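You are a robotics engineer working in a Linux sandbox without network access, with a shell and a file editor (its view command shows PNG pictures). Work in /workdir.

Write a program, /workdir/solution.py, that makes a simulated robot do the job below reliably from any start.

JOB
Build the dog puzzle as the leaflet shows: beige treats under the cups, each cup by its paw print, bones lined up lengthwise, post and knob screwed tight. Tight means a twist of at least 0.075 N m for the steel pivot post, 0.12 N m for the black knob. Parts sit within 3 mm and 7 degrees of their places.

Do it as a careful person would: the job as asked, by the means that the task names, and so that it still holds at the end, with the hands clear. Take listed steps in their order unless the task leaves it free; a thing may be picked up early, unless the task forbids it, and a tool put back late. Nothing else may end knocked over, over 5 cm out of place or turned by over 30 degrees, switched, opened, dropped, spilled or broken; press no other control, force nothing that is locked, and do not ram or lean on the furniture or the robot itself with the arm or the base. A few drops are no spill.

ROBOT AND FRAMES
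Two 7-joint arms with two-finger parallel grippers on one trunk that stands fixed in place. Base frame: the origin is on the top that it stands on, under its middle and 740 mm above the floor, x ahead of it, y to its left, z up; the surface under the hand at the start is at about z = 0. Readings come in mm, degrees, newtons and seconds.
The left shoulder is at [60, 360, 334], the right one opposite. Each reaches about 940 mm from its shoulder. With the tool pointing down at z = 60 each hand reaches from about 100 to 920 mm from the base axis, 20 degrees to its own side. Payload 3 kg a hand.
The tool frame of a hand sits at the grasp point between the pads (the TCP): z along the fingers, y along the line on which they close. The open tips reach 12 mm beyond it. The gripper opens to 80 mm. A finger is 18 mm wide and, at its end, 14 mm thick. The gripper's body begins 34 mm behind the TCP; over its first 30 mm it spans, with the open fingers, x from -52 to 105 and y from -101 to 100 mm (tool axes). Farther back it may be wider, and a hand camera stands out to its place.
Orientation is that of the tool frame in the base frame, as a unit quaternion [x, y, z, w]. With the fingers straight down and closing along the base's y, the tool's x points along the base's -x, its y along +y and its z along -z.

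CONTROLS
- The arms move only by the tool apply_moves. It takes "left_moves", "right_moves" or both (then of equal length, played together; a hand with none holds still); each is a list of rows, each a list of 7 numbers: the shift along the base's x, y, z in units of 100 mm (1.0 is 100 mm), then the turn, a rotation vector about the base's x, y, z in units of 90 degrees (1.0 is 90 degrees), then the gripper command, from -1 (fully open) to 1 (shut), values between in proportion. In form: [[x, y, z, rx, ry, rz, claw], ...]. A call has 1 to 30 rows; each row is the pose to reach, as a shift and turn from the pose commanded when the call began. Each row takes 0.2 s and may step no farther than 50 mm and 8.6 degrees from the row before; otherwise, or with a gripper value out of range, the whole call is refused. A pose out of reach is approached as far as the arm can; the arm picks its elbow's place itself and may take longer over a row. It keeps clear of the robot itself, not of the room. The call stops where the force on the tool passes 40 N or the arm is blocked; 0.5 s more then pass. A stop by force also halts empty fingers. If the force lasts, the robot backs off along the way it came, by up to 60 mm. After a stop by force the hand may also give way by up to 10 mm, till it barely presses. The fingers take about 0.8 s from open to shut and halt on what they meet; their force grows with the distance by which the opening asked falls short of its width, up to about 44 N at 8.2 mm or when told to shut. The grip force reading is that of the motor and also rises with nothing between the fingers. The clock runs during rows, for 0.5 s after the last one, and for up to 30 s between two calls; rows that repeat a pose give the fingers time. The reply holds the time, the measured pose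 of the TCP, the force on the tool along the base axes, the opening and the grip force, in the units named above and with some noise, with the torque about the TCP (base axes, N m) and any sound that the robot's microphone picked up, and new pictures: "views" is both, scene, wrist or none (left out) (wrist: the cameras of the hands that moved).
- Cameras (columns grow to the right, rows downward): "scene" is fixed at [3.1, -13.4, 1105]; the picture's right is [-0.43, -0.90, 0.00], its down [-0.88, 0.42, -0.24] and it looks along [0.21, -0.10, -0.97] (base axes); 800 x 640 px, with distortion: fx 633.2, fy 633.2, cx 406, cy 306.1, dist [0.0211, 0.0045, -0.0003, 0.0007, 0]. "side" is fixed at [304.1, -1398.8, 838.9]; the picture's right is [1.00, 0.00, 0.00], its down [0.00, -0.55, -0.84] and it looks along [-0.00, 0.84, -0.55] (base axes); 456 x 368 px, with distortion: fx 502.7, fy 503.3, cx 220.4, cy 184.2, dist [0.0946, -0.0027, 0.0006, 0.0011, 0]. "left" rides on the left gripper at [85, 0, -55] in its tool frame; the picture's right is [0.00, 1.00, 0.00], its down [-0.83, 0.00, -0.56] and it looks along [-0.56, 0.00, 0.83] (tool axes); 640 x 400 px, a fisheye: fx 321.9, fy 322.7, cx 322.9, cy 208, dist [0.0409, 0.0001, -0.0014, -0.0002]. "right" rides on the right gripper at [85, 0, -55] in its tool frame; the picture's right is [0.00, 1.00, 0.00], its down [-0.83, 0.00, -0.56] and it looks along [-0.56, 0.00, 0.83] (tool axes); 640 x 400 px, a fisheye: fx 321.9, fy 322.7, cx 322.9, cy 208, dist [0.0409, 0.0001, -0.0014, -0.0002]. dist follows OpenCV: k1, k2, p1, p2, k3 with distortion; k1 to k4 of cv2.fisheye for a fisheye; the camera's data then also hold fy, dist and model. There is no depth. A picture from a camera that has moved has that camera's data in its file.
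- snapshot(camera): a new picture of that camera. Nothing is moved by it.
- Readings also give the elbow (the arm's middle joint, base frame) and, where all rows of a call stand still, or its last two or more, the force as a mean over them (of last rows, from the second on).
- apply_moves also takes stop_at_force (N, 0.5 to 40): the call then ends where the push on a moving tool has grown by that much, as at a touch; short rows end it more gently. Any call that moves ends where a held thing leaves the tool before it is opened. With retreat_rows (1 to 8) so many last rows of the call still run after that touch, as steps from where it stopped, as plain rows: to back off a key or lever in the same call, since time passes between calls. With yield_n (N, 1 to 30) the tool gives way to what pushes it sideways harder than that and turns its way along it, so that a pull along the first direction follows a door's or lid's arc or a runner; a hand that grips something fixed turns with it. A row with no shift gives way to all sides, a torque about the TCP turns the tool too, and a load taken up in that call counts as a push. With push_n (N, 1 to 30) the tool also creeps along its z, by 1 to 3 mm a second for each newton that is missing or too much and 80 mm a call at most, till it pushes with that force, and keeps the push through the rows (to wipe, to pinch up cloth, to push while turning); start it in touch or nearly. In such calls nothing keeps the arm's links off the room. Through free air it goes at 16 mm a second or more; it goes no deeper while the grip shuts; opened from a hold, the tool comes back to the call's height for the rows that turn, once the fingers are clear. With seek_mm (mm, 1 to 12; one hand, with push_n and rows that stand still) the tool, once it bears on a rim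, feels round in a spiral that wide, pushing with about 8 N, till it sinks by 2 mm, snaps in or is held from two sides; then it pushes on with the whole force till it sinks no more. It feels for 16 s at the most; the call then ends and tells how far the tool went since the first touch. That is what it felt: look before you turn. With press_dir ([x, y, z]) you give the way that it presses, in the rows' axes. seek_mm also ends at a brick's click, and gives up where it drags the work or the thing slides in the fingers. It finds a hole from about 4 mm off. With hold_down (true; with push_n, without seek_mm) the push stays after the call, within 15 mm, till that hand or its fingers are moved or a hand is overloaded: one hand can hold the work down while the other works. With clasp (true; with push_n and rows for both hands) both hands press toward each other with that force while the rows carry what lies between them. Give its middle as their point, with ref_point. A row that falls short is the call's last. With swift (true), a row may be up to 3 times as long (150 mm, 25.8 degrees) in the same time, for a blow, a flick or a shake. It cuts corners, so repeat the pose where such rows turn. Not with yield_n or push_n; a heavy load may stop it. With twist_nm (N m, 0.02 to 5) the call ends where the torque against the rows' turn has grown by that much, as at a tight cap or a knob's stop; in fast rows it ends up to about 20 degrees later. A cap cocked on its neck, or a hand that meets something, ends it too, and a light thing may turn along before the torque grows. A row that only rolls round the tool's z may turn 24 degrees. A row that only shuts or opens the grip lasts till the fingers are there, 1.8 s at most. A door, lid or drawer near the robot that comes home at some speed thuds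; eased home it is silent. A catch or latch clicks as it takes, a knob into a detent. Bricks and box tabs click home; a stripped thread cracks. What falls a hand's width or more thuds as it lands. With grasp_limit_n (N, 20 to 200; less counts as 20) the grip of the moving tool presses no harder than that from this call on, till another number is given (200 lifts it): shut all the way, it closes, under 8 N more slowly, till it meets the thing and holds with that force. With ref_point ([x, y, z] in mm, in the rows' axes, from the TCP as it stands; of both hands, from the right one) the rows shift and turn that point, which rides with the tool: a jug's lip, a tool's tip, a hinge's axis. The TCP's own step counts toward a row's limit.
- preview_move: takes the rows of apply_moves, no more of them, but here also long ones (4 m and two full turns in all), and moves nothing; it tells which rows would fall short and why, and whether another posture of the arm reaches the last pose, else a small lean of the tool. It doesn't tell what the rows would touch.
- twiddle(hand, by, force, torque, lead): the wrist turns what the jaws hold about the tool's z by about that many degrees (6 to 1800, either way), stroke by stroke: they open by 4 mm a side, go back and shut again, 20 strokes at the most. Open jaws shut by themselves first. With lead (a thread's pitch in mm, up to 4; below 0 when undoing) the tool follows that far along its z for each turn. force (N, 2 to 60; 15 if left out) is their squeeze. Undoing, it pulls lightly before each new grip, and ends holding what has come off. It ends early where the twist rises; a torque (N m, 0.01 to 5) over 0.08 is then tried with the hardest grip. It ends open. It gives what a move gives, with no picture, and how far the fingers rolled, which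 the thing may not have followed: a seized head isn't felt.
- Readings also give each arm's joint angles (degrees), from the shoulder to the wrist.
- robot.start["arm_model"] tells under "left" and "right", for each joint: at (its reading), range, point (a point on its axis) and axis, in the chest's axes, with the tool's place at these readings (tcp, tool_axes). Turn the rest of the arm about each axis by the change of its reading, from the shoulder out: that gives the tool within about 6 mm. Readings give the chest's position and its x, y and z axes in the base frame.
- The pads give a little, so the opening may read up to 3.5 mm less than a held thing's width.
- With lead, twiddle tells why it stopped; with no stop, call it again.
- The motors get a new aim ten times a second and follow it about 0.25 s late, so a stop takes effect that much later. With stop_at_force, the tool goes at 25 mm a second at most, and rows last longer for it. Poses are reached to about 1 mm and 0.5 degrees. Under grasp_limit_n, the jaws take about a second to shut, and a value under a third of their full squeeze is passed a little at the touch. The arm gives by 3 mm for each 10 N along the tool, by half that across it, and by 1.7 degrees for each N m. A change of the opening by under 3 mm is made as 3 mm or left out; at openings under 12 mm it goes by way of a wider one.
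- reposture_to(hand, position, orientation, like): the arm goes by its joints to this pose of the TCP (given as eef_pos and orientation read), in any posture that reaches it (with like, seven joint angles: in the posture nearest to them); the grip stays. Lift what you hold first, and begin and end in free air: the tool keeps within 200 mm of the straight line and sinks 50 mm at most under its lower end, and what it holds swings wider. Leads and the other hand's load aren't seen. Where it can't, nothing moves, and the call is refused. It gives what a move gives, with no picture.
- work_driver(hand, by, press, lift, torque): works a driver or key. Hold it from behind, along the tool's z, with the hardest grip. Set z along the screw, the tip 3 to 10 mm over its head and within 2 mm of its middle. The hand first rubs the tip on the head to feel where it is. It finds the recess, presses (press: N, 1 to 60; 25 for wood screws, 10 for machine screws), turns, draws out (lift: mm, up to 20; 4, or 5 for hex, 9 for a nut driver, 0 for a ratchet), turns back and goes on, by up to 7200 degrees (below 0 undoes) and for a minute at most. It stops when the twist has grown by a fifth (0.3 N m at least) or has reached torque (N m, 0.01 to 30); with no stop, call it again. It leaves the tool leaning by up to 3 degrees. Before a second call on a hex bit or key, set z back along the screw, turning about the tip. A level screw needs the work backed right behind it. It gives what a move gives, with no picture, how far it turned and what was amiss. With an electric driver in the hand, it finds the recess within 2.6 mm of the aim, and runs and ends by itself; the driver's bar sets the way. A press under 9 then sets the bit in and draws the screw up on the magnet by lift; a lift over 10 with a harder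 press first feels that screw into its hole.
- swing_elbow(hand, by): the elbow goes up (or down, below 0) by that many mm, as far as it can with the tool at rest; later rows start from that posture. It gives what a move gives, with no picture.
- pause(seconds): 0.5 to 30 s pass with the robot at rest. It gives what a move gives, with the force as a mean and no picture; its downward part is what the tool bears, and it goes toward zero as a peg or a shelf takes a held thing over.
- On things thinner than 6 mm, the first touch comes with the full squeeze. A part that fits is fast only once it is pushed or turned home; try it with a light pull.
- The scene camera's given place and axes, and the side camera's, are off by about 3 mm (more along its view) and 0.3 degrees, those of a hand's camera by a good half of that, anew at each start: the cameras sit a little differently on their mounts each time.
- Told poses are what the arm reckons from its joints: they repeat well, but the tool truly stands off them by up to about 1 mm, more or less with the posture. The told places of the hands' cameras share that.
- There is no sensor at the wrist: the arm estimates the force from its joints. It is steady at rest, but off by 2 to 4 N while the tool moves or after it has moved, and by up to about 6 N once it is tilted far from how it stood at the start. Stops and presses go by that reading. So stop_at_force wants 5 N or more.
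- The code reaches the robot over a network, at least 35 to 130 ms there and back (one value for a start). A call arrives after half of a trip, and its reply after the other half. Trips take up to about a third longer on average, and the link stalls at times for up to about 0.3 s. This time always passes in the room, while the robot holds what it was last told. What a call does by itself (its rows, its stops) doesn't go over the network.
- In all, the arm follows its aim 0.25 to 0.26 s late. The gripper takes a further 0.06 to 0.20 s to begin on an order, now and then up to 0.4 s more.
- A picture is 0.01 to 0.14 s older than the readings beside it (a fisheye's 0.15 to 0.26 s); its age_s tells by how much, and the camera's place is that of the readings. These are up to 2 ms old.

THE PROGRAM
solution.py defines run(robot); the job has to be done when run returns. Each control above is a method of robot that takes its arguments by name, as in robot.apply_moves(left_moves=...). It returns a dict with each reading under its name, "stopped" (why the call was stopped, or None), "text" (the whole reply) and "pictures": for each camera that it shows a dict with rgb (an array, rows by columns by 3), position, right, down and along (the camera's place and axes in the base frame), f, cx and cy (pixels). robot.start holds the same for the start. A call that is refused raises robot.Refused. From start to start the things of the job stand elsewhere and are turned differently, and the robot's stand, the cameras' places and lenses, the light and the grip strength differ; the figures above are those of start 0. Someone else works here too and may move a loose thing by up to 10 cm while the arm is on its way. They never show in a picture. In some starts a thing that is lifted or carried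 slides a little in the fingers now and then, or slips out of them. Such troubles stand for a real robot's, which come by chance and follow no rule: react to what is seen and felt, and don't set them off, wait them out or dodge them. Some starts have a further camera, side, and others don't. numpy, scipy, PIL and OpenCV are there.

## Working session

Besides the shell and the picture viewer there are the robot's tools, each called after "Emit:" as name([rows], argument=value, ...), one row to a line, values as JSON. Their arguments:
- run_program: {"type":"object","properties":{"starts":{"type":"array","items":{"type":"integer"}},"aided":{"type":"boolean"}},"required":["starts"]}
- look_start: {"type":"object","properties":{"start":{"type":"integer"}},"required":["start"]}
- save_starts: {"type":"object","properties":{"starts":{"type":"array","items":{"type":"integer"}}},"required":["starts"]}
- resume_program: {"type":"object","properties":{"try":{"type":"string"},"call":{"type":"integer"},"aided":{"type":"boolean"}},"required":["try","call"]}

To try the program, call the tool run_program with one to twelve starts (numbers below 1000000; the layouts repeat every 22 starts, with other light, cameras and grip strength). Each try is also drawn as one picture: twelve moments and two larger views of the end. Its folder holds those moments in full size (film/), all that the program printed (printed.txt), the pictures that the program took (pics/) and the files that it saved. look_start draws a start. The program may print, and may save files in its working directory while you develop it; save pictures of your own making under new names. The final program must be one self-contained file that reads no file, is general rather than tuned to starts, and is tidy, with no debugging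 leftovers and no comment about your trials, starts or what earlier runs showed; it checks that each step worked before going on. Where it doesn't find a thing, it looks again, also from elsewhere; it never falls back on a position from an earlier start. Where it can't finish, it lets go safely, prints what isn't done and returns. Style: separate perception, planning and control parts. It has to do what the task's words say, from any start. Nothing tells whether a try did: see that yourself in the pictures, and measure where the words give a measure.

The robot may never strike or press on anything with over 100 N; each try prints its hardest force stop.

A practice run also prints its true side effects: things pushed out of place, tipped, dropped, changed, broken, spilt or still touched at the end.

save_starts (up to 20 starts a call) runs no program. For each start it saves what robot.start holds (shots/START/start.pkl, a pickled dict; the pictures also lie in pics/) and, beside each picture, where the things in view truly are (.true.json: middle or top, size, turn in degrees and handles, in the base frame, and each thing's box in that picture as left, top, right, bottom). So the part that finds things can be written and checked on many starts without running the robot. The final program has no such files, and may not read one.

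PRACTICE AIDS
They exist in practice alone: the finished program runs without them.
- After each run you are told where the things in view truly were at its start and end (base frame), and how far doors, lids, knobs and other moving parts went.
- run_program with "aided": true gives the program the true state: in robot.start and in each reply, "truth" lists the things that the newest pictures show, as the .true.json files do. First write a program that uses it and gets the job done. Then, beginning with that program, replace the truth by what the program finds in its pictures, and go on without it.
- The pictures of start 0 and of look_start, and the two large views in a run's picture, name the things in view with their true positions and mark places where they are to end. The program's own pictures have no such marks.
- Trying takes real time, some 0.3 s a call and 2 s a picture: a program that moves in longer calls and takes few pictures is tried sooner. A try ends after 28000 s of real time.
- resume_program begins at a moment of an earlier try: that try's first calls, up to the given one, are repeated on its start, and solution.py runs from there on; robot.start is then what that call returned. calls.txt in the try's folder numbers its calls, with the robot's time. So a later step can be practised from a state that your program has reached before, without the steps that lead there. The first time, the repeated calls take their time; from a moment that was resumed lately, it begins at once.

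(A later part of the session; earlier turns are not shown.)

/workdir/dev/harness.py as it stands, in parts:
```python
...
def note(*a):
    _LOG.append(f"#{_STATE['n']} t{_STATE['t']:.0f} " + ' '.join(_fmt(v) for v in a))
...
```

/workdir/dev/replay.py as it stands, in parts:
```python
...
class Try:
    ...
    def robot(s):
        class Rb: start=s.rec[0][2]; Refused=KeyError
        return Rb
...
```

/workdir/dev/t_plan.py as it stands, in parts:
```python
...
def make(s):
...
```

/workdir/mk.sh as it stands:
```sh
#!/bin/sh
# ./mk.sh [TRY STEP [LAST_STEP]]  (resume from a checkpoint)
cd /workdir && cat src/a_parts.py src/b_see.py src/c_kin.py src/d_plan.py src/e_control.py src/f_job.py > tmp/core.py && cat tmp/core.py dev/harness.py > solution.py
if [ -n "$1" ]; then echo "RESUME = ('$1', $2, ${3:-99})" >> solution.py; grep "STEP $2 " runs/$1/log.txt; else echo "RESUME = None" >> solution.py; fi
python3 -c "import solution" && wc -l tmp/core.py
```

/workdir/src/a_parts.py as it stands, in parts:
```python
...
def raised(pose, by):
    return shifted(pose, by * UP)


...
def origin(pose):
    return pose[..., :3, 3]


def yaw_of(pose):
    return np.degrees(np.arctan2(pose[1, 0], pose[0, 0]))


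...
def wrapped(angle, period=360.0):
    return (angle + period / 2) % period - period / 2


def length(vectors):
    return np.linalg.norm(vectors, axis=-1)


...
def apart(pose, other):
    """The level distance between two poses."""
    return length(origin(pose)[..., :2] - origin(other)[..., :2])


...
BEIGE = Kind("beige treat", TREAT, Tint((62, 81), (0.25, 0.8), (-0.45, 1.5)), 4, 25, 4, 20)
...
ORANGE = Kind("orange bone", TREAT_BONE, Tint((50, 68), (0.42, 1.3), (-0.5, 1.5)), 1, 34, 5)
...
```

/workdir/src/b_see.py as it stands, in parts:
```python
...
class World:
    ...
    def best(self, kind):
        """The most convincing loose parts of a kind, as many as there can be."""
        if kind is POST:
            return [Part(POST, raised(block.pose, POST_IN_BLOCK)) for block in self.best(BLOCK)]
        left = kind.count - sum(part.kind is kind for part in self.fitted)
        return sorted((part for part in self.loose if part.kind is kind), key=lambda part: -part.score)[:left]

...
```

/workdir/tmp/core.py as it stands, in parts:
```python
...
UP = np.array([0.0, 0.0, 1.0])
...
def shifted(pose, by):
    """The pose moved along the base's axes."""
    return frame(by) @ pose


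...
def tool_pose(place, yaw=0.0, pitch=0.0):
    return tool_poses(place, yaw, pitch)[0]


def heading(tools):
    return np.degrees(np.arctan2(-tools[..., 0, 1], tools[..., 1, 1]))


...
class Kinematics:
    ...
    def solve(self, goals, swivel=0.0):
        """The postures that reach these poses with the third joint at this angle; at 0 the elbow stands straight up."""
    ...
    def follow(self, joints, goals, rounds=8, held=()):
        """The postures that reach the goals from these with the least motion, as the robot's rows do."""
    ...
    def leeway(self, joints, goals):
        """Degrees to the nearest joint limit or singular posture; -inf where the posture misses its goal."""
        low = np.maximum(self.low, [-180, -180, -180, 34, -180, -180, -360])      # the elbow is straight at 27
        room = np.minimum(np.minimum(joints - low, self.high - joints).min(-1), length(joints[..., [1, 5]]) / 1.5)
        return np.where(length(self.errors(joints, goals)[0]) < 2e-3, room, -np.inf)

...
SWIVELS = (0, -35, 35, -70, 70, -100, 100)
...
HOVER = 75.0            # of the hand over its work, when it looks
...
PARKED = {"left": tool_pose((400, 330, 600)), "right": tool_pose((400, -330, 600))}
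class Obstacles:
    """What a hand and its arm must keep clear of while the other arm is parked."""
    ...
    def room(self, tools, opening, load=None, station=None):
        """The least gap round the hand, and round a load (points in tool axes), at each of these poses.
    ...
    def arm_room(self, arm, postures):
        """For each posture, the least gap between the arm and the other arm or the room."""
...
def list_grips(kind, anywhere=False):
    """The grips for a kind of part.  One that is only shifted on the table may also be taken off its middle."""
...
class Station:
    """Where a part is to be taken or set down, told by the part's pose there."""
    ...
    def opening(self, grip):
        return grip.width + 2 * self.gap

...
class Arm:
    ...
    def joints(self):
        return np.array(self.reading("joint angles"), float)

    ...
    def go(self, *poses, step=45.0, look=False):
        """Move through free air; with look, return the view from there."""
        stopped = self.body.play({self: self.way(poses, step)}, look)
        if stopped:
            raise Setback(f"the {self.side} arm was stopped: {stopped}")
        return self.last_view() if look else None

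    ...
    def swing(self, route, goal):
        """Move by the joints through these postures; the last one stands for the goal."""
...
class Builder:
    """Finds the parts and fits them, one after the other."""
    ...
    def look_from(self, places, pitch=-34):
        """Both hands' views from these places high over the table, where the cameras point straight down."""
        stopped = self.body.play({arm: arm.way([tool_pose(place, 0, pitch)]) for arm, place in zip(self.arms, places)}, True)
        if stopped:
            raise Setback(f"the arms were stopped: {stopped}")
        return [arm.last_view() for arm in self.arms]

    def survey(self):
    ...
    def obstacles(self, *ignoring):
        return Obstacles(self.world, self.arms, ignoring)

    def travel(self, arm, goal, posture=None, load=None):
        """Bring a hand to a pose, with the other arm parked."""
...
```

View /workdir/runs/019_start10/film.png

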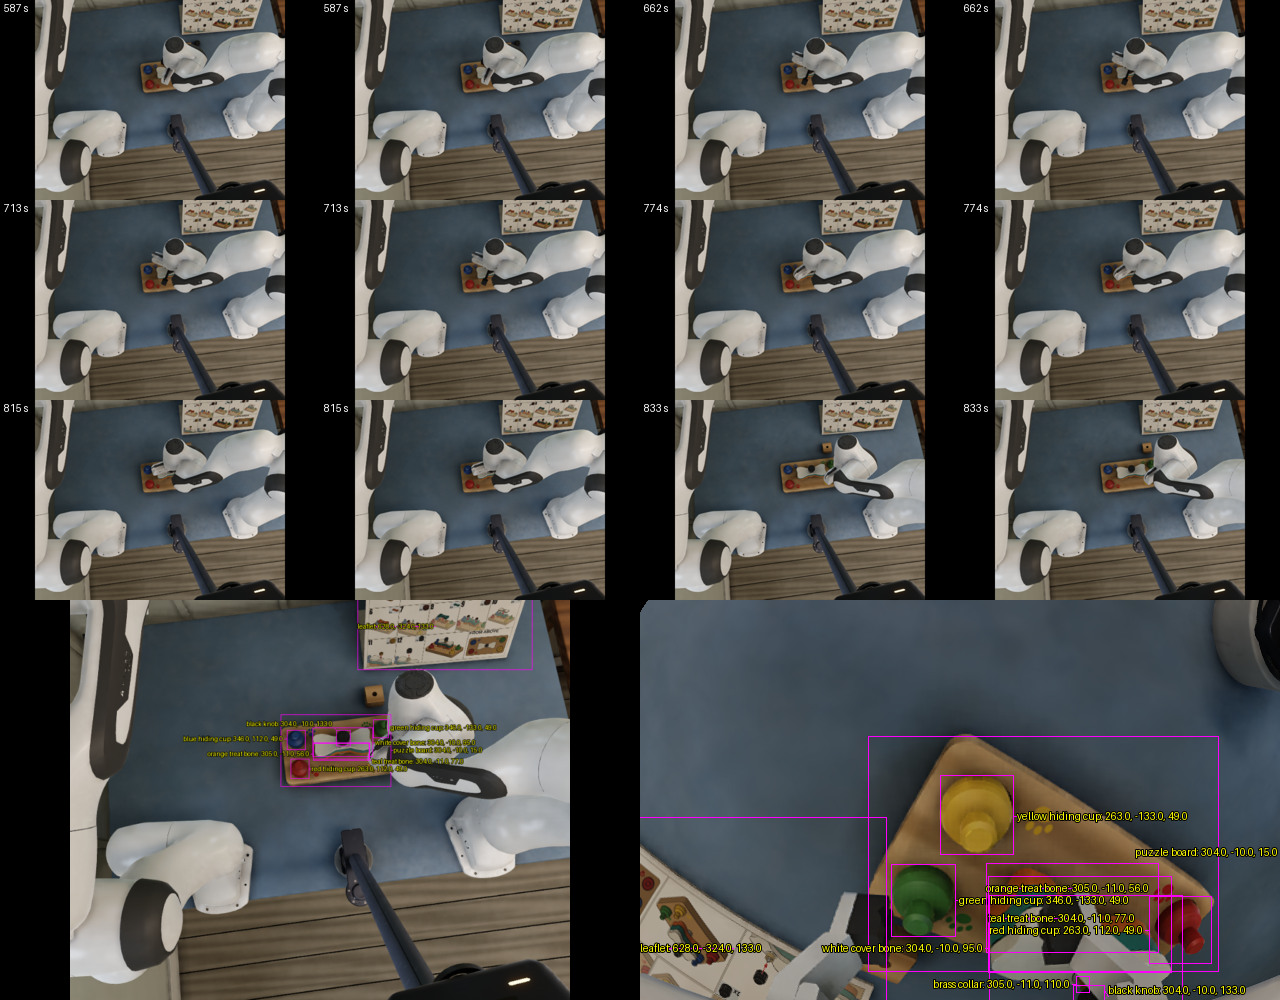

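```bash
cd /workdir
cat > /tmp/d.py <<'E'
import sys; sys.path.insert(0,'dev')
from t_plan import *
for s,kind,at in ((4,BEIGE,(188,377)),(12,BEIGE,(177,327)),(9,BEIGE,(165,387)),(1,ORANGE,(150,-521)),(11,ORANGE,(189,-471)),(19,ORANGE,(200,-478)),(21,ORANGE,(132,-530))):
    B=make(s); W=B.world
    part=min(W.best(kind),key=lambda p:length(origin(p.pose)[:2]-at))
    near=[(p.kind.name[:6],origin(p.pose)[:2].round()) for p in W.loose if p is not part and apart(p.pose,part.pose)<170]
    print('==',s,origin(part.pose),yaw_of(part.pose),near)
    src_=Station(kind,part.pose); ob=B.obstacles(part)
    rows=[]
    for arm in B.arms:
        K=arm.kinematics
        for g in list_grips(kind,True):
            tools=src_.tools(g); room=ob.room(tools,src_.opening(g),station=src_)
            for sw in SWIVELS:
                low=K.solve(tools,sw); hi=K.follow(low,raised(tools,HOVER))
                lw=np.minimum(K.leeway(low,tools),K.leeway(hi,raised(tools,HOVER))); ar=np.minimum(ob.arm_room(arm,low),ob.arm_room(arm,hi))
                for k in range(len(tools)): rows.append((min(room[k]-3,lw[k]-3,ar[k]-2),arm.side,g.pitch,g.offset,round(heading(tools[k])),sw,round(float(room[k]),1),round(lw[k],1),round(ar[k],1),low[k].round()))
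    rows.sort(key=lambda r:-r[0])
    for r in rows[:4]: print('  ',*r[1:])
E
python3 /tmp/d.py
```

```text
== 4 [188. 377.   0.] 138.0 [('beige ', array([149., 477.])), ('beige ', array([241., 419.])), ('beige ', array([283., 480.])), ('brown ', array([357., 391.]))]
   right 16 0 150 70 -2.1 10.2 28.5 [ 35.  89.  70.  72. -70.  60. -49.]
   right 16 0 150 35 -2.1 32.6 -3.3 [ 52.  66.  35.  75. -24.  43. -65.]
   left -45 0 60 35 -0.4 -2.3 45.0 [-73.  19.  35. 174.  13.  33.  12.]
   right 16 0 -150 70 -2.7 8.6 4.8 [  52.   90.   70.   45.  -61.   83. -118.]
== 12 [177. 327.   0.] -55.0 [('beige ', array([282., 460.])), ('beige ', array([224., 425.])), ('spacer', array([162., 175.]))]
   right 29 -8 -150 0 0.4 21.7 7.9 [  75.   68.    0.   56.   20.   79. -143.]
   right 29 -8 -150 35 0.4 21.9 27.1 [  56.   73.   35.   56.  -14.   78. -130.]
   right 29 -8 -150 70 0.4 9.3 47.9 [  44.   90.   70.   53.  -51.   87. -119.]
   right 29 -4 -150 0 -1.8 23.4 4.8 [  75.   67.    0.   57.   20.   78. -143.]
== 9 [165. 387.   0.] -106.99999999999999 [('beige ', array([272., 395.])), ('beige ', array([239., 448.])), ('brown ', array([324., 441.]))]
   right 24 0 -165 35 -5.3 7.6 -5.5 [  63.   80.   35.   42.  -15.   75. -116.]
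   right 24 0 -165 70 -5.3 4.8 8.0 [  55.   92.   70.   39.  -52.   82. -108.]
   right 24 0 -165 100 -5.3 -4.7 12.4 [  54.  104.  100.   37.  -83.   91. -105.]
   right 29 -4 180 0 -6.1 18.8 2.9 [  76.   70.    0.   53.   30.   68. -119.]
== 1 [ 150. -521.    0.] 31.0 []
   right -45 57.0 -149 35 5.3 2.8 46.0 [-139.   20.   35.  168.   37.   35.    9.]
   right -45 57.0 -149 0 5.3 2.1 46.0 [-97.  16.   0. 166.  53.  44.  -2.]
   right -45 57.0 31 -35 8.9 1.5 46.0 [ 18.  19. -35. 168. -41.  34.  -8.]
   right -45 57.0 -149 -35 5.3 1.4 46.0 [-58.  21. -35. 164.  64.  55.  -9.]
== 11 [ 189. -471.    0.] 33.0 [('teal b', array([ 314., -533.]))]
   left -38 57.0 33 35 5.0 7.1 57.7 [57. 84. 35. 41.  4. 54. 91.]
   left -31 57.0 33 35 8.1 4.8 56.8 [59. 84. 35. 39. -5. 55. 98.]
   left -38 57.0 33 0 5.0 4.5 57.7 [71. 80.  0. 39. 44. 59. 81.]
   left -31 57.0 33 0 8.1 3.0 43.8 [72. 81.  0. 37. 36. 59. 87.]
== 19 [ 200. -478.    0.] -129.0 [('teal b', array([ 309., -499.]))]
   left -24 57.0 51 0 2.5 11.5 5.6 [ 75.  70.   0.  57.  29.  42. 106.]
   right -45 57.0 -129 35 16.2 2.4 46.2 [-118.   19.   35.  168.   38.   35.    9.]
   left -31 57.0 51 0 2.0 21.1 18.4 [75. 69.  0. 60. 41. 39. 96.]
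   right -45 57.0 -129 0 16.2 1.7 46.2 [-77.  16.   0. 166.  54.  44.  -2.]
== 21 [ 132. -530.    0.] 5.0 [('teal b', array([ 276., -510.]))]
   right -38 57.0 5 70 6.6 10.3 60.9 [-133.   77.   70.  160.  -91.  106.   22.]
   right -31 57.0 5 70 15.1 5.3 68.5 [-134.   58.   70.  164.  -88.   83.   18.]
   right -16 -57.0 -175 35 5.5 4.7 66.9 [-91.  17.  35. 164. 143.   7. -25.]
   right -38 57.0 5 -35 6.6 4.5 60.9 [  1.  17. -35. 167. -27.  32. -13.]
```

```bash
cd /workdir && cat > dev/e12.py <<'E'
def run(robot):
    b = Builder(robot); b.survey(); L, R = b.arms
    note('base', L.kinematics.shoulder)
    for bearing in (-40, -15, 0, 15, 30):
        out = np.array([np.cos(np.radians(bearing)), np.sin(np.radians(bearing)), 0]); base = L.kinematics.shoulder * (1, 1, 0)
        for sw in (0, 45):
            start = tool_pose(base + 190 * out + 110 * UP, bearing + 180, 24)
            q = R.kinematics.solve(start[None], sw)[0]
            try: b.travel(R, start, q)
            except Setback as e: note('no', bearing, sw, e); continue
            for pitch, z, dh in ((16, 17, 0), (24, 17, 0), (29, 17, 0), (29, 17, 15), (29, 17, -15), (36, 30, 0), (29, 90, 0)):
                rs = np.arange(160, 85, -3.0)
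                way = [tool_pose(base + r * out + z * UP, bearing + 180 + dh, pitch) for r in rs]
                t = robot.preview_move(right_moves=R.rows(way))['text']
                m = re.search(r'row (\d+)[^(]*\(([^)]*)\)', t)
                k = int(m[1]) - 1 if m else len(rs) - 1
                qq = R.kinematics.follow(R.joints[None], way[k][None], 14); ob = Obstacles(b.world, b.arms, b.world.loose)
                note('R', bearing, sw, pitch, z, dh, 'first short r', rs[k], 'room', ob.room([way[k]], 39)[0], 'arm', ob.arm_room(R, qq)[0], 'lee', R.kinematics.leeway(qq, way[k][None])[0], m[2][:60] if m else t[:80])
E
cat tmp/core.py dev/e12.py dev/harness.py > solution.py; echo "RESUME=None" >> solution.py; python3 -c "import solution"
```

```text
(no output)
```

Emit:
run_program(starts=[9], aided=true)

```text
start 9: the program ran to its end; ended at 91 s after 77 calls; force stops 0; side effects: none; picture: runs/020_start9/film.png
truly, at the start (base frame, mm): puzzle board middle [284.0, 186.0, 15.0], turned 96.0 degrees; beige dog treat middle [165.0, 387.0, 8.0], turned -107.0 degrees; red hiding cup middle [351.0, 670.0, 26.0], turned 18.0 degrees; beige dog treat middle [314.0, 522.0, 8.0], turned 87.0 degrees; blue hiding cup middle [211.0, 555.0, 26.0], turned -111.0 degrees; beige dog treat middle [272.0, 395.0, 8.0], turned 32.0 degrees; yellow hiding cup middle [463.0, 346.0, 26.0], turned 100.0 degrees; beige dog treat middle [239.0, 448.0, 8.0], turned -70.0 degrees; green hiding cup middle [595.0, 529.0, 26.0], turned -156.0 degrees; orange treat bone middle [122.0, -106.0, 11.0], turned -98.0 degrees; brown dog treat middle [381.0, 392.0, 8.0], turned -105.0 degrees; brown dog treat middle [438.0, 451.0, 8.0], turned 166.0 degrees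; teal treat bone middle [322.0, -114.0, 11.0], turned -111.0 degrees; brown dog treat middle [501.0, 463.0, 8.0], turned -94.0 degrees; brown dog treat middle [324.0, 441.0, 8.0], turned 28.0 degrees; white cover bone middle [431.0, -178.0, 8.0], turned -79.0 degrees
truly, at the end (base frame, mm): puzzle board middle [284.0, 186.0, 15.0], turned 96.0 degrees; beige dog treat middle [165.0, 387.0, 8.0], turned -107.0 degrees; red hiding cup middle [351.0, 670.0, 26.0], turned 18.0 degrees; beige dog treat middle [314.0, 522.0, 8.0], turned 87.0 degrees; blue hiding cup middle [211.0, 555.0, 26.0], turned -111.0 degrees; beige dog treat middle [272.0, 395.0, 8.0], turned 32.0 degrees; yellow hiding cup middle [463.0, 346.0, 26.0], turned 100.0 degrees; beige dog treat middle [239.0, 448.0, 8.0], turned -70.0 degrees; green hiding cup middle [595.0, 529.0, 26.0], turned -156.0 degrees; orange treat bone middle [122.0, -106.0, 11.0], turned -98.0 degrees; brown dog treat middle [381.0, 392.0, 8.0], turned -105.0 degrees; brown dog treat middle [438.0, 451.0, 8.0], turned 166.0 degrees; teal treat bone middle [322.0, -114.0, 11.0], turned -111.0 degrees; brown dog treat middle [501.0, 463.0, 8.0], turned -94.0 degrees; brown dog treat middle [324.0, 441.0, 8.0], turned 28.0 degrees; white cover bone middle [431.0, -178.0, 8.0], turned -79.0 degrees
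```

```bash
cd /workdir && grep -v "pv:" runs/020_start9/log.txt | cut -d' ' -f3- | cut -c1-150; grep "pv:" runs/020_start9/log.txt | head -2
```

```text
calib left [-0.5 0.4 -2.4 -0.1 0.0 0.0] 0.99 [284.0 186.3 -0.0] 95.73
calib right [1.5 -0.2 -0.9 0.2 0.0 -0.0] 0.98 [284.4 186.2 -0.0] 95.64
base [59.8 360.0 334.1]
R -40 0 16 17 0 first short r 139.00 room -5.19 arm 10.03 lee 33.39 row 8: the arm would meet the robot's body; short by 4.0 mm 
R -40 0 24 17 0 first short r 130.00 room -8.86 arm 10.53 lee 33.32 row 11: the arm would meet the robot's body; short by 4.0 mm
R -40 0 29 17 0 first short r 124.00 room -11.34 arm 13.64 lee 33.74 row 13: the arm would meet the robot's body; short by 5.0 mm
R -40 0 29 17 15 first short r 127.00 room -11.00 arm 20.05 lee 37.94 row 12: the arm would meet the robot's body; short by 5.0 mm
R -40 0 29 17 -15 first short r 127.00 room -12.24 arm 9.36 lee 30.72 row 12: the arm would meet the robot's body; short by 5.0 mm
R -40 0 36 30 0 first short r 115.00 room -15.52 arm 17.55 lee 34.11 row 16: the arm would meet the robot's body; short by 6.0 mm
R -40 0 29 90 0 first short r 118.00 room 5.26 arm -18.64 lee 30.43 row 15: the arm would meet the robot's body; short by 3.0 mm
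R -40 45 16 17 0 first short r 139.00 room -5.19 arm 72.74 lee 35.28 row 8: the arm would meet the robot's body; short by 3.0 mm 
R -40 45 24 17 0 first short r 130.00 room -8.86 arm 80.38 lee 36.60 row 11: the arm would meet the robot's body; short by 4.0 mm
R -40 45 29 17 0 first short r 124.00 room -11.34 arm 73.37 lee 38.15 row 13: the arm would meet the robot's body; short by 5.0 mm
R -40 45 29 17 15 first short r 127.00 room -11.00 arm 73.37 lee 40.70 row 12: the arm would meet the robot's body; short by 4.0 mm
R -40 45 29 17 -15 first short r 127.00 room -12.24 arm 65.47 lee 34.63 row 12: the arm would meet the robot's body; short by 5.0 mm
R -40 45 36 30 0 first short r 115.00 room -15.52 arm 74.54 lee 40.14 row 16: the arm would meet the robot's body; short by 5.0 mm
R -40 45 29 90 0 first short r 118.00 room 5.26 arm 49.86 lee 33.83 row 15: the arm would meet the robot's body; short by 3.0 mm
R -15 0 16 17 0 first short r 136.00 room -4.85 arm -1.14 lee 44.72 row 9: the arm would meet the robot's body; short by 5.0 mm 
R -15 0 24 17 0 first short r 127.00 room -6.90 arm 11.85 lee 45.87 row 12: the arm would meet the robot's body; short by 6.0 mm
R -15 0 29 17 0 first short r 124.00 room -13.08 arm 24.58 lee 44.97 row 13: the arm would meet the robot's body; short by 3.0 mm
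R -15 0 29 17 15 first short r 124.00 room -14.26 arm 25.31 lee 41.48 row 13: the arm would meet the robot's body; short by 6.0 mm
R -15 0 29 17 -15 first short r 127.00 room -13.22 arm 21.91 lee 41.88 row 12: the arm would meet the robot's body; short by 3.0 mm
R -15 0 36 30 0 first short r 115.00 room -19.00 arm 39.09 lee 44.98 row 16: the arm would meet the robot's body; short by 4.0 mm
R -15 0 29 90 0 first short r 115.00 room 3.75 arm 2.55 lee 45.17 row 16: the arm would meet the other arm; short by 5.0 mm an
R -15 45 16 17 0 first short r 136.00 room -4.85 arm 48.04 lee 38.57 row 9: the arm would meet the robot's body; short by 5.0 mm 
R -15 45 24 17 0 first short r 127.00 room -6.90 arm 55.80 lee 35.31 row 12: the arm would meet the robot's body; short by 6.0 mm
R -15 45 29 17 0 first short r 124.00 room -13.08 arm 64.15 lee 33.00 row 13: the arm would meet the robot's body; short by 3.0 mm
R -15 45 29 17 15 first short r 124.00 room -14.26 arm 61.20 lee 29.67 row 13: the arm would meet the robot's body; short by 5.0 mm
R -15 45 29 17 -15 first short r 127.00 room -13.22 arm 68.16 lee 36.18 row 12: the arm would meet the robot's body; short by 3.0 mm
R -15 45 36 30 0 first short r 115.00 room -19.00 arm 68.71 lee 30.93 row 16: the arm would meet the robot's body; short by 4.0 mm
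R -15 45 29 90 0 first short r 115.00 room 3.75 arm 31.34 lee 40.67 row 16: the arm would meet the robot's body; short by 4.0 mm
R 0 0 16 17 0 first short r 136.00 room -5.05 arm -9.79 lee 36.52 row 9: the arm would meet the other arm; short by 6.0 mm and
R 0 0 24 17 0 first short r 127.00 room -10.86 arm 7.00 lee 33.59 row 12: the arm would meet the robot's body; short by 5.0 mm
R 0 0 29 17 0 first short r 121.00 room -11.41 arm 18.50 lee 31.50 row 14: the arm would meet the robot's body; short by 5.0 mm
R 0 0 29 17 15 first short r 124.00 room -6.23 arm 18.78 lee 17.47 row 13: the arm would meet the robot's body; short by 4.0 mm
R 0 0 29 17 -15 first short r 124.00 room -13.20 arm 19.64 lee 39.35 row 13: the arm would meet the robot's body; short by 5.0 mm
R 0 0 36 30 0 first short r 112.00 room -10.74 arm 34.96 lee 29.45 row 17: the arm would meet the robot's body; short by 6.0 mm
R 0 0 29 90 0 first short r 115.00 room 3.69 arm 15.39 lee 36.45 row 16: the arm would meet the robot's body; short by 4.0 mm
R 0 45 16 17 0 first short r 136.00 room -5.05 arm 25.44 lee 30.05 row 9: the arm would meet the robot's body; short by 4.0 mm 
R 0 45 24 17 0 first short r 127.00 room -10.86 arm 36.43 lee 26.85 row 12: the arm would meet the robot's body; short by 4.0 mm
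R 0 45 29 17 0 first short r 121.00 room -11.41 arm 44.38 lee 24.69 row 14: the arm would meet the robot's body; short by 5.0 mm
R 0 45 29 17 15 first short r 124.00 room -6.23 arm 37.46 lee 17.37 row 13: the arm would meet the robot's body; short by 4.0 mm
R 0 45 29 17 -15 first short r 124.00 room -13.20 arm 51.64 lee 28.31 row 13: the arm would meet the robot's body; short by 5.0 mm
R 0 45 36 30 0 first short r 112.00 room -10.74 arm 57.19 lee 22.95 row 17: the arm would meet the robot's body; short by 6.0 mm
R 0 45 29 90 0 first short r 112.00 room 2.24 arm 30.04 lee 32.53 row 17: the arm would meet the robot's body; short by 6.0 mm
REFUSED reposture_to it found no way there; nothing moved
no 15 0 reposture_to was refused: it found no way there; nothing moved
REFUSED reposture_to it found no way there; nothing moved
no 15 45 reposture_to was refused: it found no way there; nothing moved
REFUSED reposture_to it found no way there; nothing moved
no 30 0 reposture_to was refused: it found no way there; nothing moved
REFUSED reposture_to it found no way there; nothing moved
no 30 45 reposture_to was refused: it found no way there; nothing moved
END real 83.48 cpu 28.50
#21 t70    pv: right hand would fall short: row 8, 9, 10, 11, 12, 13, 14, 15, 16, 17, 18, 19, 20, 21, 22, 23, 24, 25 (row 8: the arm would meet the robot's body; short by 4.0 mm and 0.0 degrees; no clear posture reaches the last pose from here)
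#22 t70    pv: right hand would fall short: row 11, 12, 13, 14, 15, 16, 17, 18, 19, 20, 21, 22, 23, 24, 25 (row 11: the arm would meet the robot's body; short by 4.0 mm and 0.0 degrees; no clear posture reaches the last pose from here)
```

```bash
cd /workdir && cat > /tmp/d2.py <<'E'
import sys; sys.path.insert(0,'dev')
from t_plan import *
rng=np.random.default_rng(0)
def best_ik(arm,tool,ob,n=400):
    K=arm.kinematics; q=rng.uniform(K.low,K.high,(n,7)); G=np.tile(tool,(n,1,1))
    q=K.follow(q,G,30); mid=(K.low+K.high)/2; q=mid+wrapped(q-mid)
    lw=K.leeway(q,G); ok=lw>0
    if not ok.any(): return None
    q=q[ok]; hi=K.follow(q,raised(G[ok],HOVER)); lw=np.minimum(lw[ok],K.leeway(hi,raised(G[ok],HOVER))); ar=ob.arm_room(arm,q)
    o=np.argsort(-np.minimum(lw,ar))[:2]
    return [(round(lw[k],1),round(ar[k]),q[k].round()) for k in o]
B=make(9); print(B.arms[0].kinematics.low,B.arms[0].kinematics.high)
ob=B.obstacles()
for r,b,p,z in ((127,14,29,17),(127,30,29,17),(119,25,36,30),(140,14,16,17)):
    t=tool_pose((60+r*np.cos(np.radians(b)),360+r*np.sin(np.radians(b)),z),b+180,p)
    for a in B.arms: print(r,b,p,a.side,best_ik(a,t,ob))
for s,at in ((1,(150,-521)),(19,(200,-478)),(11,(189,-471)),(21,(132,-530))):
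    B=make(s); W=B.world; part=W.best(ORANGE)[0]; st=Station(ORANGE,part.pose); ob=B.obstacles(part); res=[]
    for g in list_grips(ORANGE,True):
        for t in st.tools(g):
            room=ob.room([t],st.opening(g),station=st)[0]
            if room<3: continue
            r=best_ik(B.arms[1],t,ob,120)
            if r: res.append((min(r[0][:2]),g.pitch,g.offset,round(heading(t)),round(float(room)),r[0]))
    res.sort(key=lambda r:-r[0]); print('==',s)
    for r in res[:4]: print('  ',r[1:])
    print('   waist',[r[1:] for r in res if r[2]==0][:2])
E
python3 /tmp/d2.py | sed 's/np.float64//g; s/array//g'
```

```text
[-164.  -99. -164.    6. -164.  -33. -209.] [164.  99. 164. 174. 164. 179. 119.]
127 14 29 left [((-2.8), -3, ([  36.,  -93., -122.,  173., -101.,  110., -132.])), ((-3.0), -1, ([-142.,   91.,   59.,  173., -100.,  108., -131.]))]
127 14 29 right None
127 30 29 left [((-2.8), 47, ([ 134.,  -37., -159.,  150.,  156.,  -26.,   29.])), ((-2.9), -3, ([-159.,   93.,   58.,  173., -101.,  109., -132.]))]
127 30 29 right None
119 25 36 left [((0.7), 20, ([-150.,   94.,   62.,  170.,  -91.,  113., -128.])), ((0.7), 20, ([-150.,   93.,   62.,  170.,  -91.,  113., -128.]))]
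119 25 36 right None
140 14 16 left [((5.4), 74, ([ 151.,  -27., -153.,  160.,  141.,  -15.,   49.])), ((5.4), 74, ([-31.,  27.,  29., 160., 137., -15.,  54.]))]
140 14 16 right [((6.6), 8, ([-125.,  -88., -120.,   41.,  -49.,   77., -107.])), ((6.6), 8, ([  55.,   88.,   61.,   41.,  -50.,   77., -107.]))]
== 1
   (16, -57.0, 31, 5, ((8.4), 91, ([  49.,  -30., -135.,  156.,  143.,  -12.,   98.])))
   (-45, 57.0, -149, 5, ((8.4), 46, ([ -2.,  83., -68., 162.,  96., 119., -18.])))
   (-16, 57.0, -149, 5, ((7.8), 87, ([-115.,   27.,    8.,  156., -144.,  -12., -174.])))
   (-45, 57.0, 31, 9, ((6.5), 46, ([  64.,  -76., -113.,  163.,  -95.,  114.,   17.])))
   waist []
== 19
   (16, -57.0, 51, 3, ((8.6), 88, ([ -97.,   27.,   13.,  155., -152.,  -11.,   16.])))
   (-45, 57.0, -129, 16, ((8.1), 46, ([ 21.,  88., -67., 163.,  99., 125., -17.])))
   (-16, 57.0, -129, 3, ((5.0), 91, ([-109.,   30.,   44.,  156.,  147.,  -11.,  -87.])))
   (24, -57.0, 51, 7, ((4.0), 68, ([-103.,   33.,   16.,  151., -157.,  -18.,   17.])))
   waist []
== 11
   (8, -57.0, -147, 12, ((10.9), 93, ([   3.,   22.,  -33.,  160., -137.,   -7., -105.])))
   (-8, 57.0, 33, 12, ((8.9), 62, ([   3.,   20.,    1.,  165.,  116.,   -5., -145.])))
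   (-38, 57.0, 33, 5, ((7.9), 58, ([-108.,   78.,   69.,  163.,  -92.,  108.,   22.])))
   (0, -57.0, -147, 10, ((7.1), 78, ([ 17.,  18., -18., 167., 126.,   7.,  21.])))
   waist []
== 21
   (-38, 57.0, 5, 7, ((10.7), 61, ([  43.,  -86., -110.,  160.,  -95.,  116.,   21.])))
   (-8, -57.0, -175, 14, ((9.5), 77, ([-102.,   22.,   25.,  161., -150.,    3., -114.])))
   (-8, 57.0, 5, 25, ((9.5), 96, ([ -22.,   24.,  -35.,  157., -136.,   -9.,   75.])))
   (8, 57.0, 5, 14, ((9.5), 78, ([-112.,   23.,   31.,  164., -139.,    5.,   50.])))
   waist [(-45, 0, 5, 9, ((5.8), 46, ([-136.,   67.,   67.,  163.,  -90.,  104.,   19.]))), (-38, 0, 5, 6, ((2.2), 41, ([-148.,   74.,   68.,  167.,  -99.,  107.,   14.])))]
```

```bash
cd /workdir && cat > dev/e12.py <<'E'
def run(robot):
    b = Builder(robot); L, R = b.arms; out_ = []
    for a in b.arms: a.go(shifted(a.aim, (-20, 0, max(0, 420 - a.aim[2, 3]))))
    b.look_from([(400, 230, 420), (400, -230, 420)])
    L.swing([L.parked_posture], PARKED['left'])
    base = L.kinematics.shoulder * (1, 1, 0)
    def u(a): return np.array([np.cos(np.radians(a)), np.sin(np.radians(a)), 0])
    for hd, pitches in ((-25, (0, 16, 24, 30, 40)), (155, (0, -24, -45))):
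        o, t = u(-25), u(65)
        start = tool_pose(base + 260 * o + 130 * UP, hd + 180, 10 if hd < 0 else -10)
        R.swing([R.kinematics.solve(start[None], 35)[0]], start)
        for pitch in pitches:
            for z in (17, 45, 90):
                res = []
                for y0 in (-110, -85, -60, -30, 0, 30, 60, 85):
                    Ds = np.arange(240, 60, -8.0)
                    way = [tool_pose(base + D * o + y0 * t + z * UP, hd + 180, pitch) for D in Ds]
                    tx = robot.preview_move(right_moves=R.rows(way))['text']
                    m = re.search(r'row (\d+): ([^;]*); short by ([\d.]+)', tx)
                    if m:
                        D = Ds[int(m[1]) - 1] + float(m[3]); res.append(f"{D:.0f}{'' if 'body' in m[2] else '*'}")
                        out_.append((tool_pose(base + D * o + y0 * t + z * UP, hd + 180, pitch), pitch, z, y0, D, m[2]))
                    else: res.append('-')
                note('R', hd, pitch, z, *res)
    _pickle.dump(out_, open('lim.pkl', 'wb'))
E
cat tmp/core.py dev/e12.py dev/harness.py > solution.py; echo "RESUME=None" >> solution.py; python3 -c "import solution"
```

```text
(no output)
```

Emit:
run_program(starts=[10], aided=true)

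```text
start 10: the program ran to its end; ended at 23 s after 198 calls; force stops 0; side effects: none; picture: runs/021_start10/film.png
truly, at the start (base frame, mm): puzzle board middle [305.0, -10.0, 15.0], turned -90.0 degrees; beige dog treat middle [201.0, 206.0, 8.0], turned -42.0 degrees; red hiding cup middle [332.0, 444.0, 26.0], turned -38.0 degrees; beige dog treat middle [215.0, 321.0, 8.0], turned 99.0 degrees; blue hiding cup middle [88.0, 210.0, 26.0], turned 8.0 degrees; beige dog treat middle [325.0, 244.0, 8.0], turned -16.0 degrees; yellow hiding cup middle [588.0, 141.0, 26.0], turned -73.0 degrees; beige dog treat middle [302.0, 360.0, 8.0], turned -121.0 degrees; green hiding cup middle [402.0, 318.0, 26.0], turned -161.0 degrees; orange treat bone middle [192.0, -226.0, 11.0], turned -175.0 degrees; brown dog treat middle [403.0, 208.0, 8.0], turned 80.0 degrees; brown dog treat middle [330.0, 292.0, 8.0], turned 160.0 degrees; teal treat bone middle [281.0, -347.0, 11.0], turned 166.0 degrees; brown dog treat middle [501.0, 189.0, 8.0], turned 121.0 degrees; brown dog treat middle [576.0, 216.0, 8.0], turned 162.0 degrees; white cover bone middle [440.0, -314.0, 8.0], turned -106.0 degrees
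truly, at the end (base frame, mm): puzzle board middle [305.0, -10.0, 15.0], turned -90.0 degrees; beige dog treat middle [201.0, 206.0, 8.0], turned -42.0 degrees; red hiding cup middle [332.0, 444.0, 26.0], turned -38.0 degrees; beige dog treat middle [215.0, 321.0, 8.0], turned 99.0 degrees; blue hiding cup middle [88.0, 210.0, 26.0], turned 8.0 degrees; beige dog treat middle [325.0, 244.0, 8.0], turned -16.0 degrees; yellow hiding cup middle [588.0, 141.0, 26.0], turned -73.0 degrees; beige dog treat middle [302.0, 360.0, 8.0], turned -121.0 degrees; green hiding cup middle [402.0, 318.0, 26.0], turned -161.0 degrees; orange treat bone middle [192.0, -226.0, 11.0], turned -175.0 degrees; brown dog treat middle [403.0, 208.0, 8.0], turned 80.0 degrees; brown dog treat middle [330.0, 292.0, 8.0], turned 160.0 degrees; teal treat bone middle [281.0, -347.0, 11.0], turned 166.0 degrees; brown dog treat middle [501.0, 189.0, 8.0], turned 121.0 degrees; brown dog treat middle [576.0, 216.0, 8.0], turned 162.0 degrees; white cover bone middle [440.0, -314.0, 8.0], turned -106.0 degrees
```

```bash
cd /workdir && grep -v "pv:" runs/021_start10/log.txt | cut -d' ' -f3- | cut -c1-150
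```

```text
R -25 0 17 132 136 147 155 156 154 144 127
R -25 0 45 130 133 147 155 156 154 144 128*
R -25 0 90 126* 131* 147 155 156 166* 144 136*
R -25 16 17 109 115 132 141 142 140 129 110
R -25 16 45 109 115 132 141 142 140 129 110
R -25 16 90 109 115 132 141 142 140 129 116*
R -25 24 17 103 107 124 133 133 132 121 105
R -25 24 45 103 113 124 133 133 132 121 111
R -25 24 90 103 113 122 131 131 130 119 111
R -25 30 17 99 103 117 126 127 125 114 101
R -25 30 45 102 114 118 126 127 125 118 112
R -25 30 90 102 114 118 119 120 119 118 112
R -25 40 17 92 100 106 114 115 114 103 98
R -25 40 45 103 115 119 118 115 119 118 113
R -25 40 90 103 115 119 118 111 119 118 113
R 155 0 17 134 183 202 212 213 211 198 176
R 155 0 45 135 183 202 212 213 211 198 176
R 155 0 90 128* 177 196 206 207 205 192 170*
R 155 -24 17 103 146 165 175 176 173 161 138
R 155 -24 45 103 145 164 174 175 173 160 138
R 155 -24 90 103 113 118* 136* 138* 136* 122* 111
R 155 -45 17 89 107 126 136 137 135 122 100
R 155 -45 45 104 115 126 136 137 135 122 113
R 155 -45 90 104 115 119 118 112 119 119 113
END real 55.06 cpu 1.29
```

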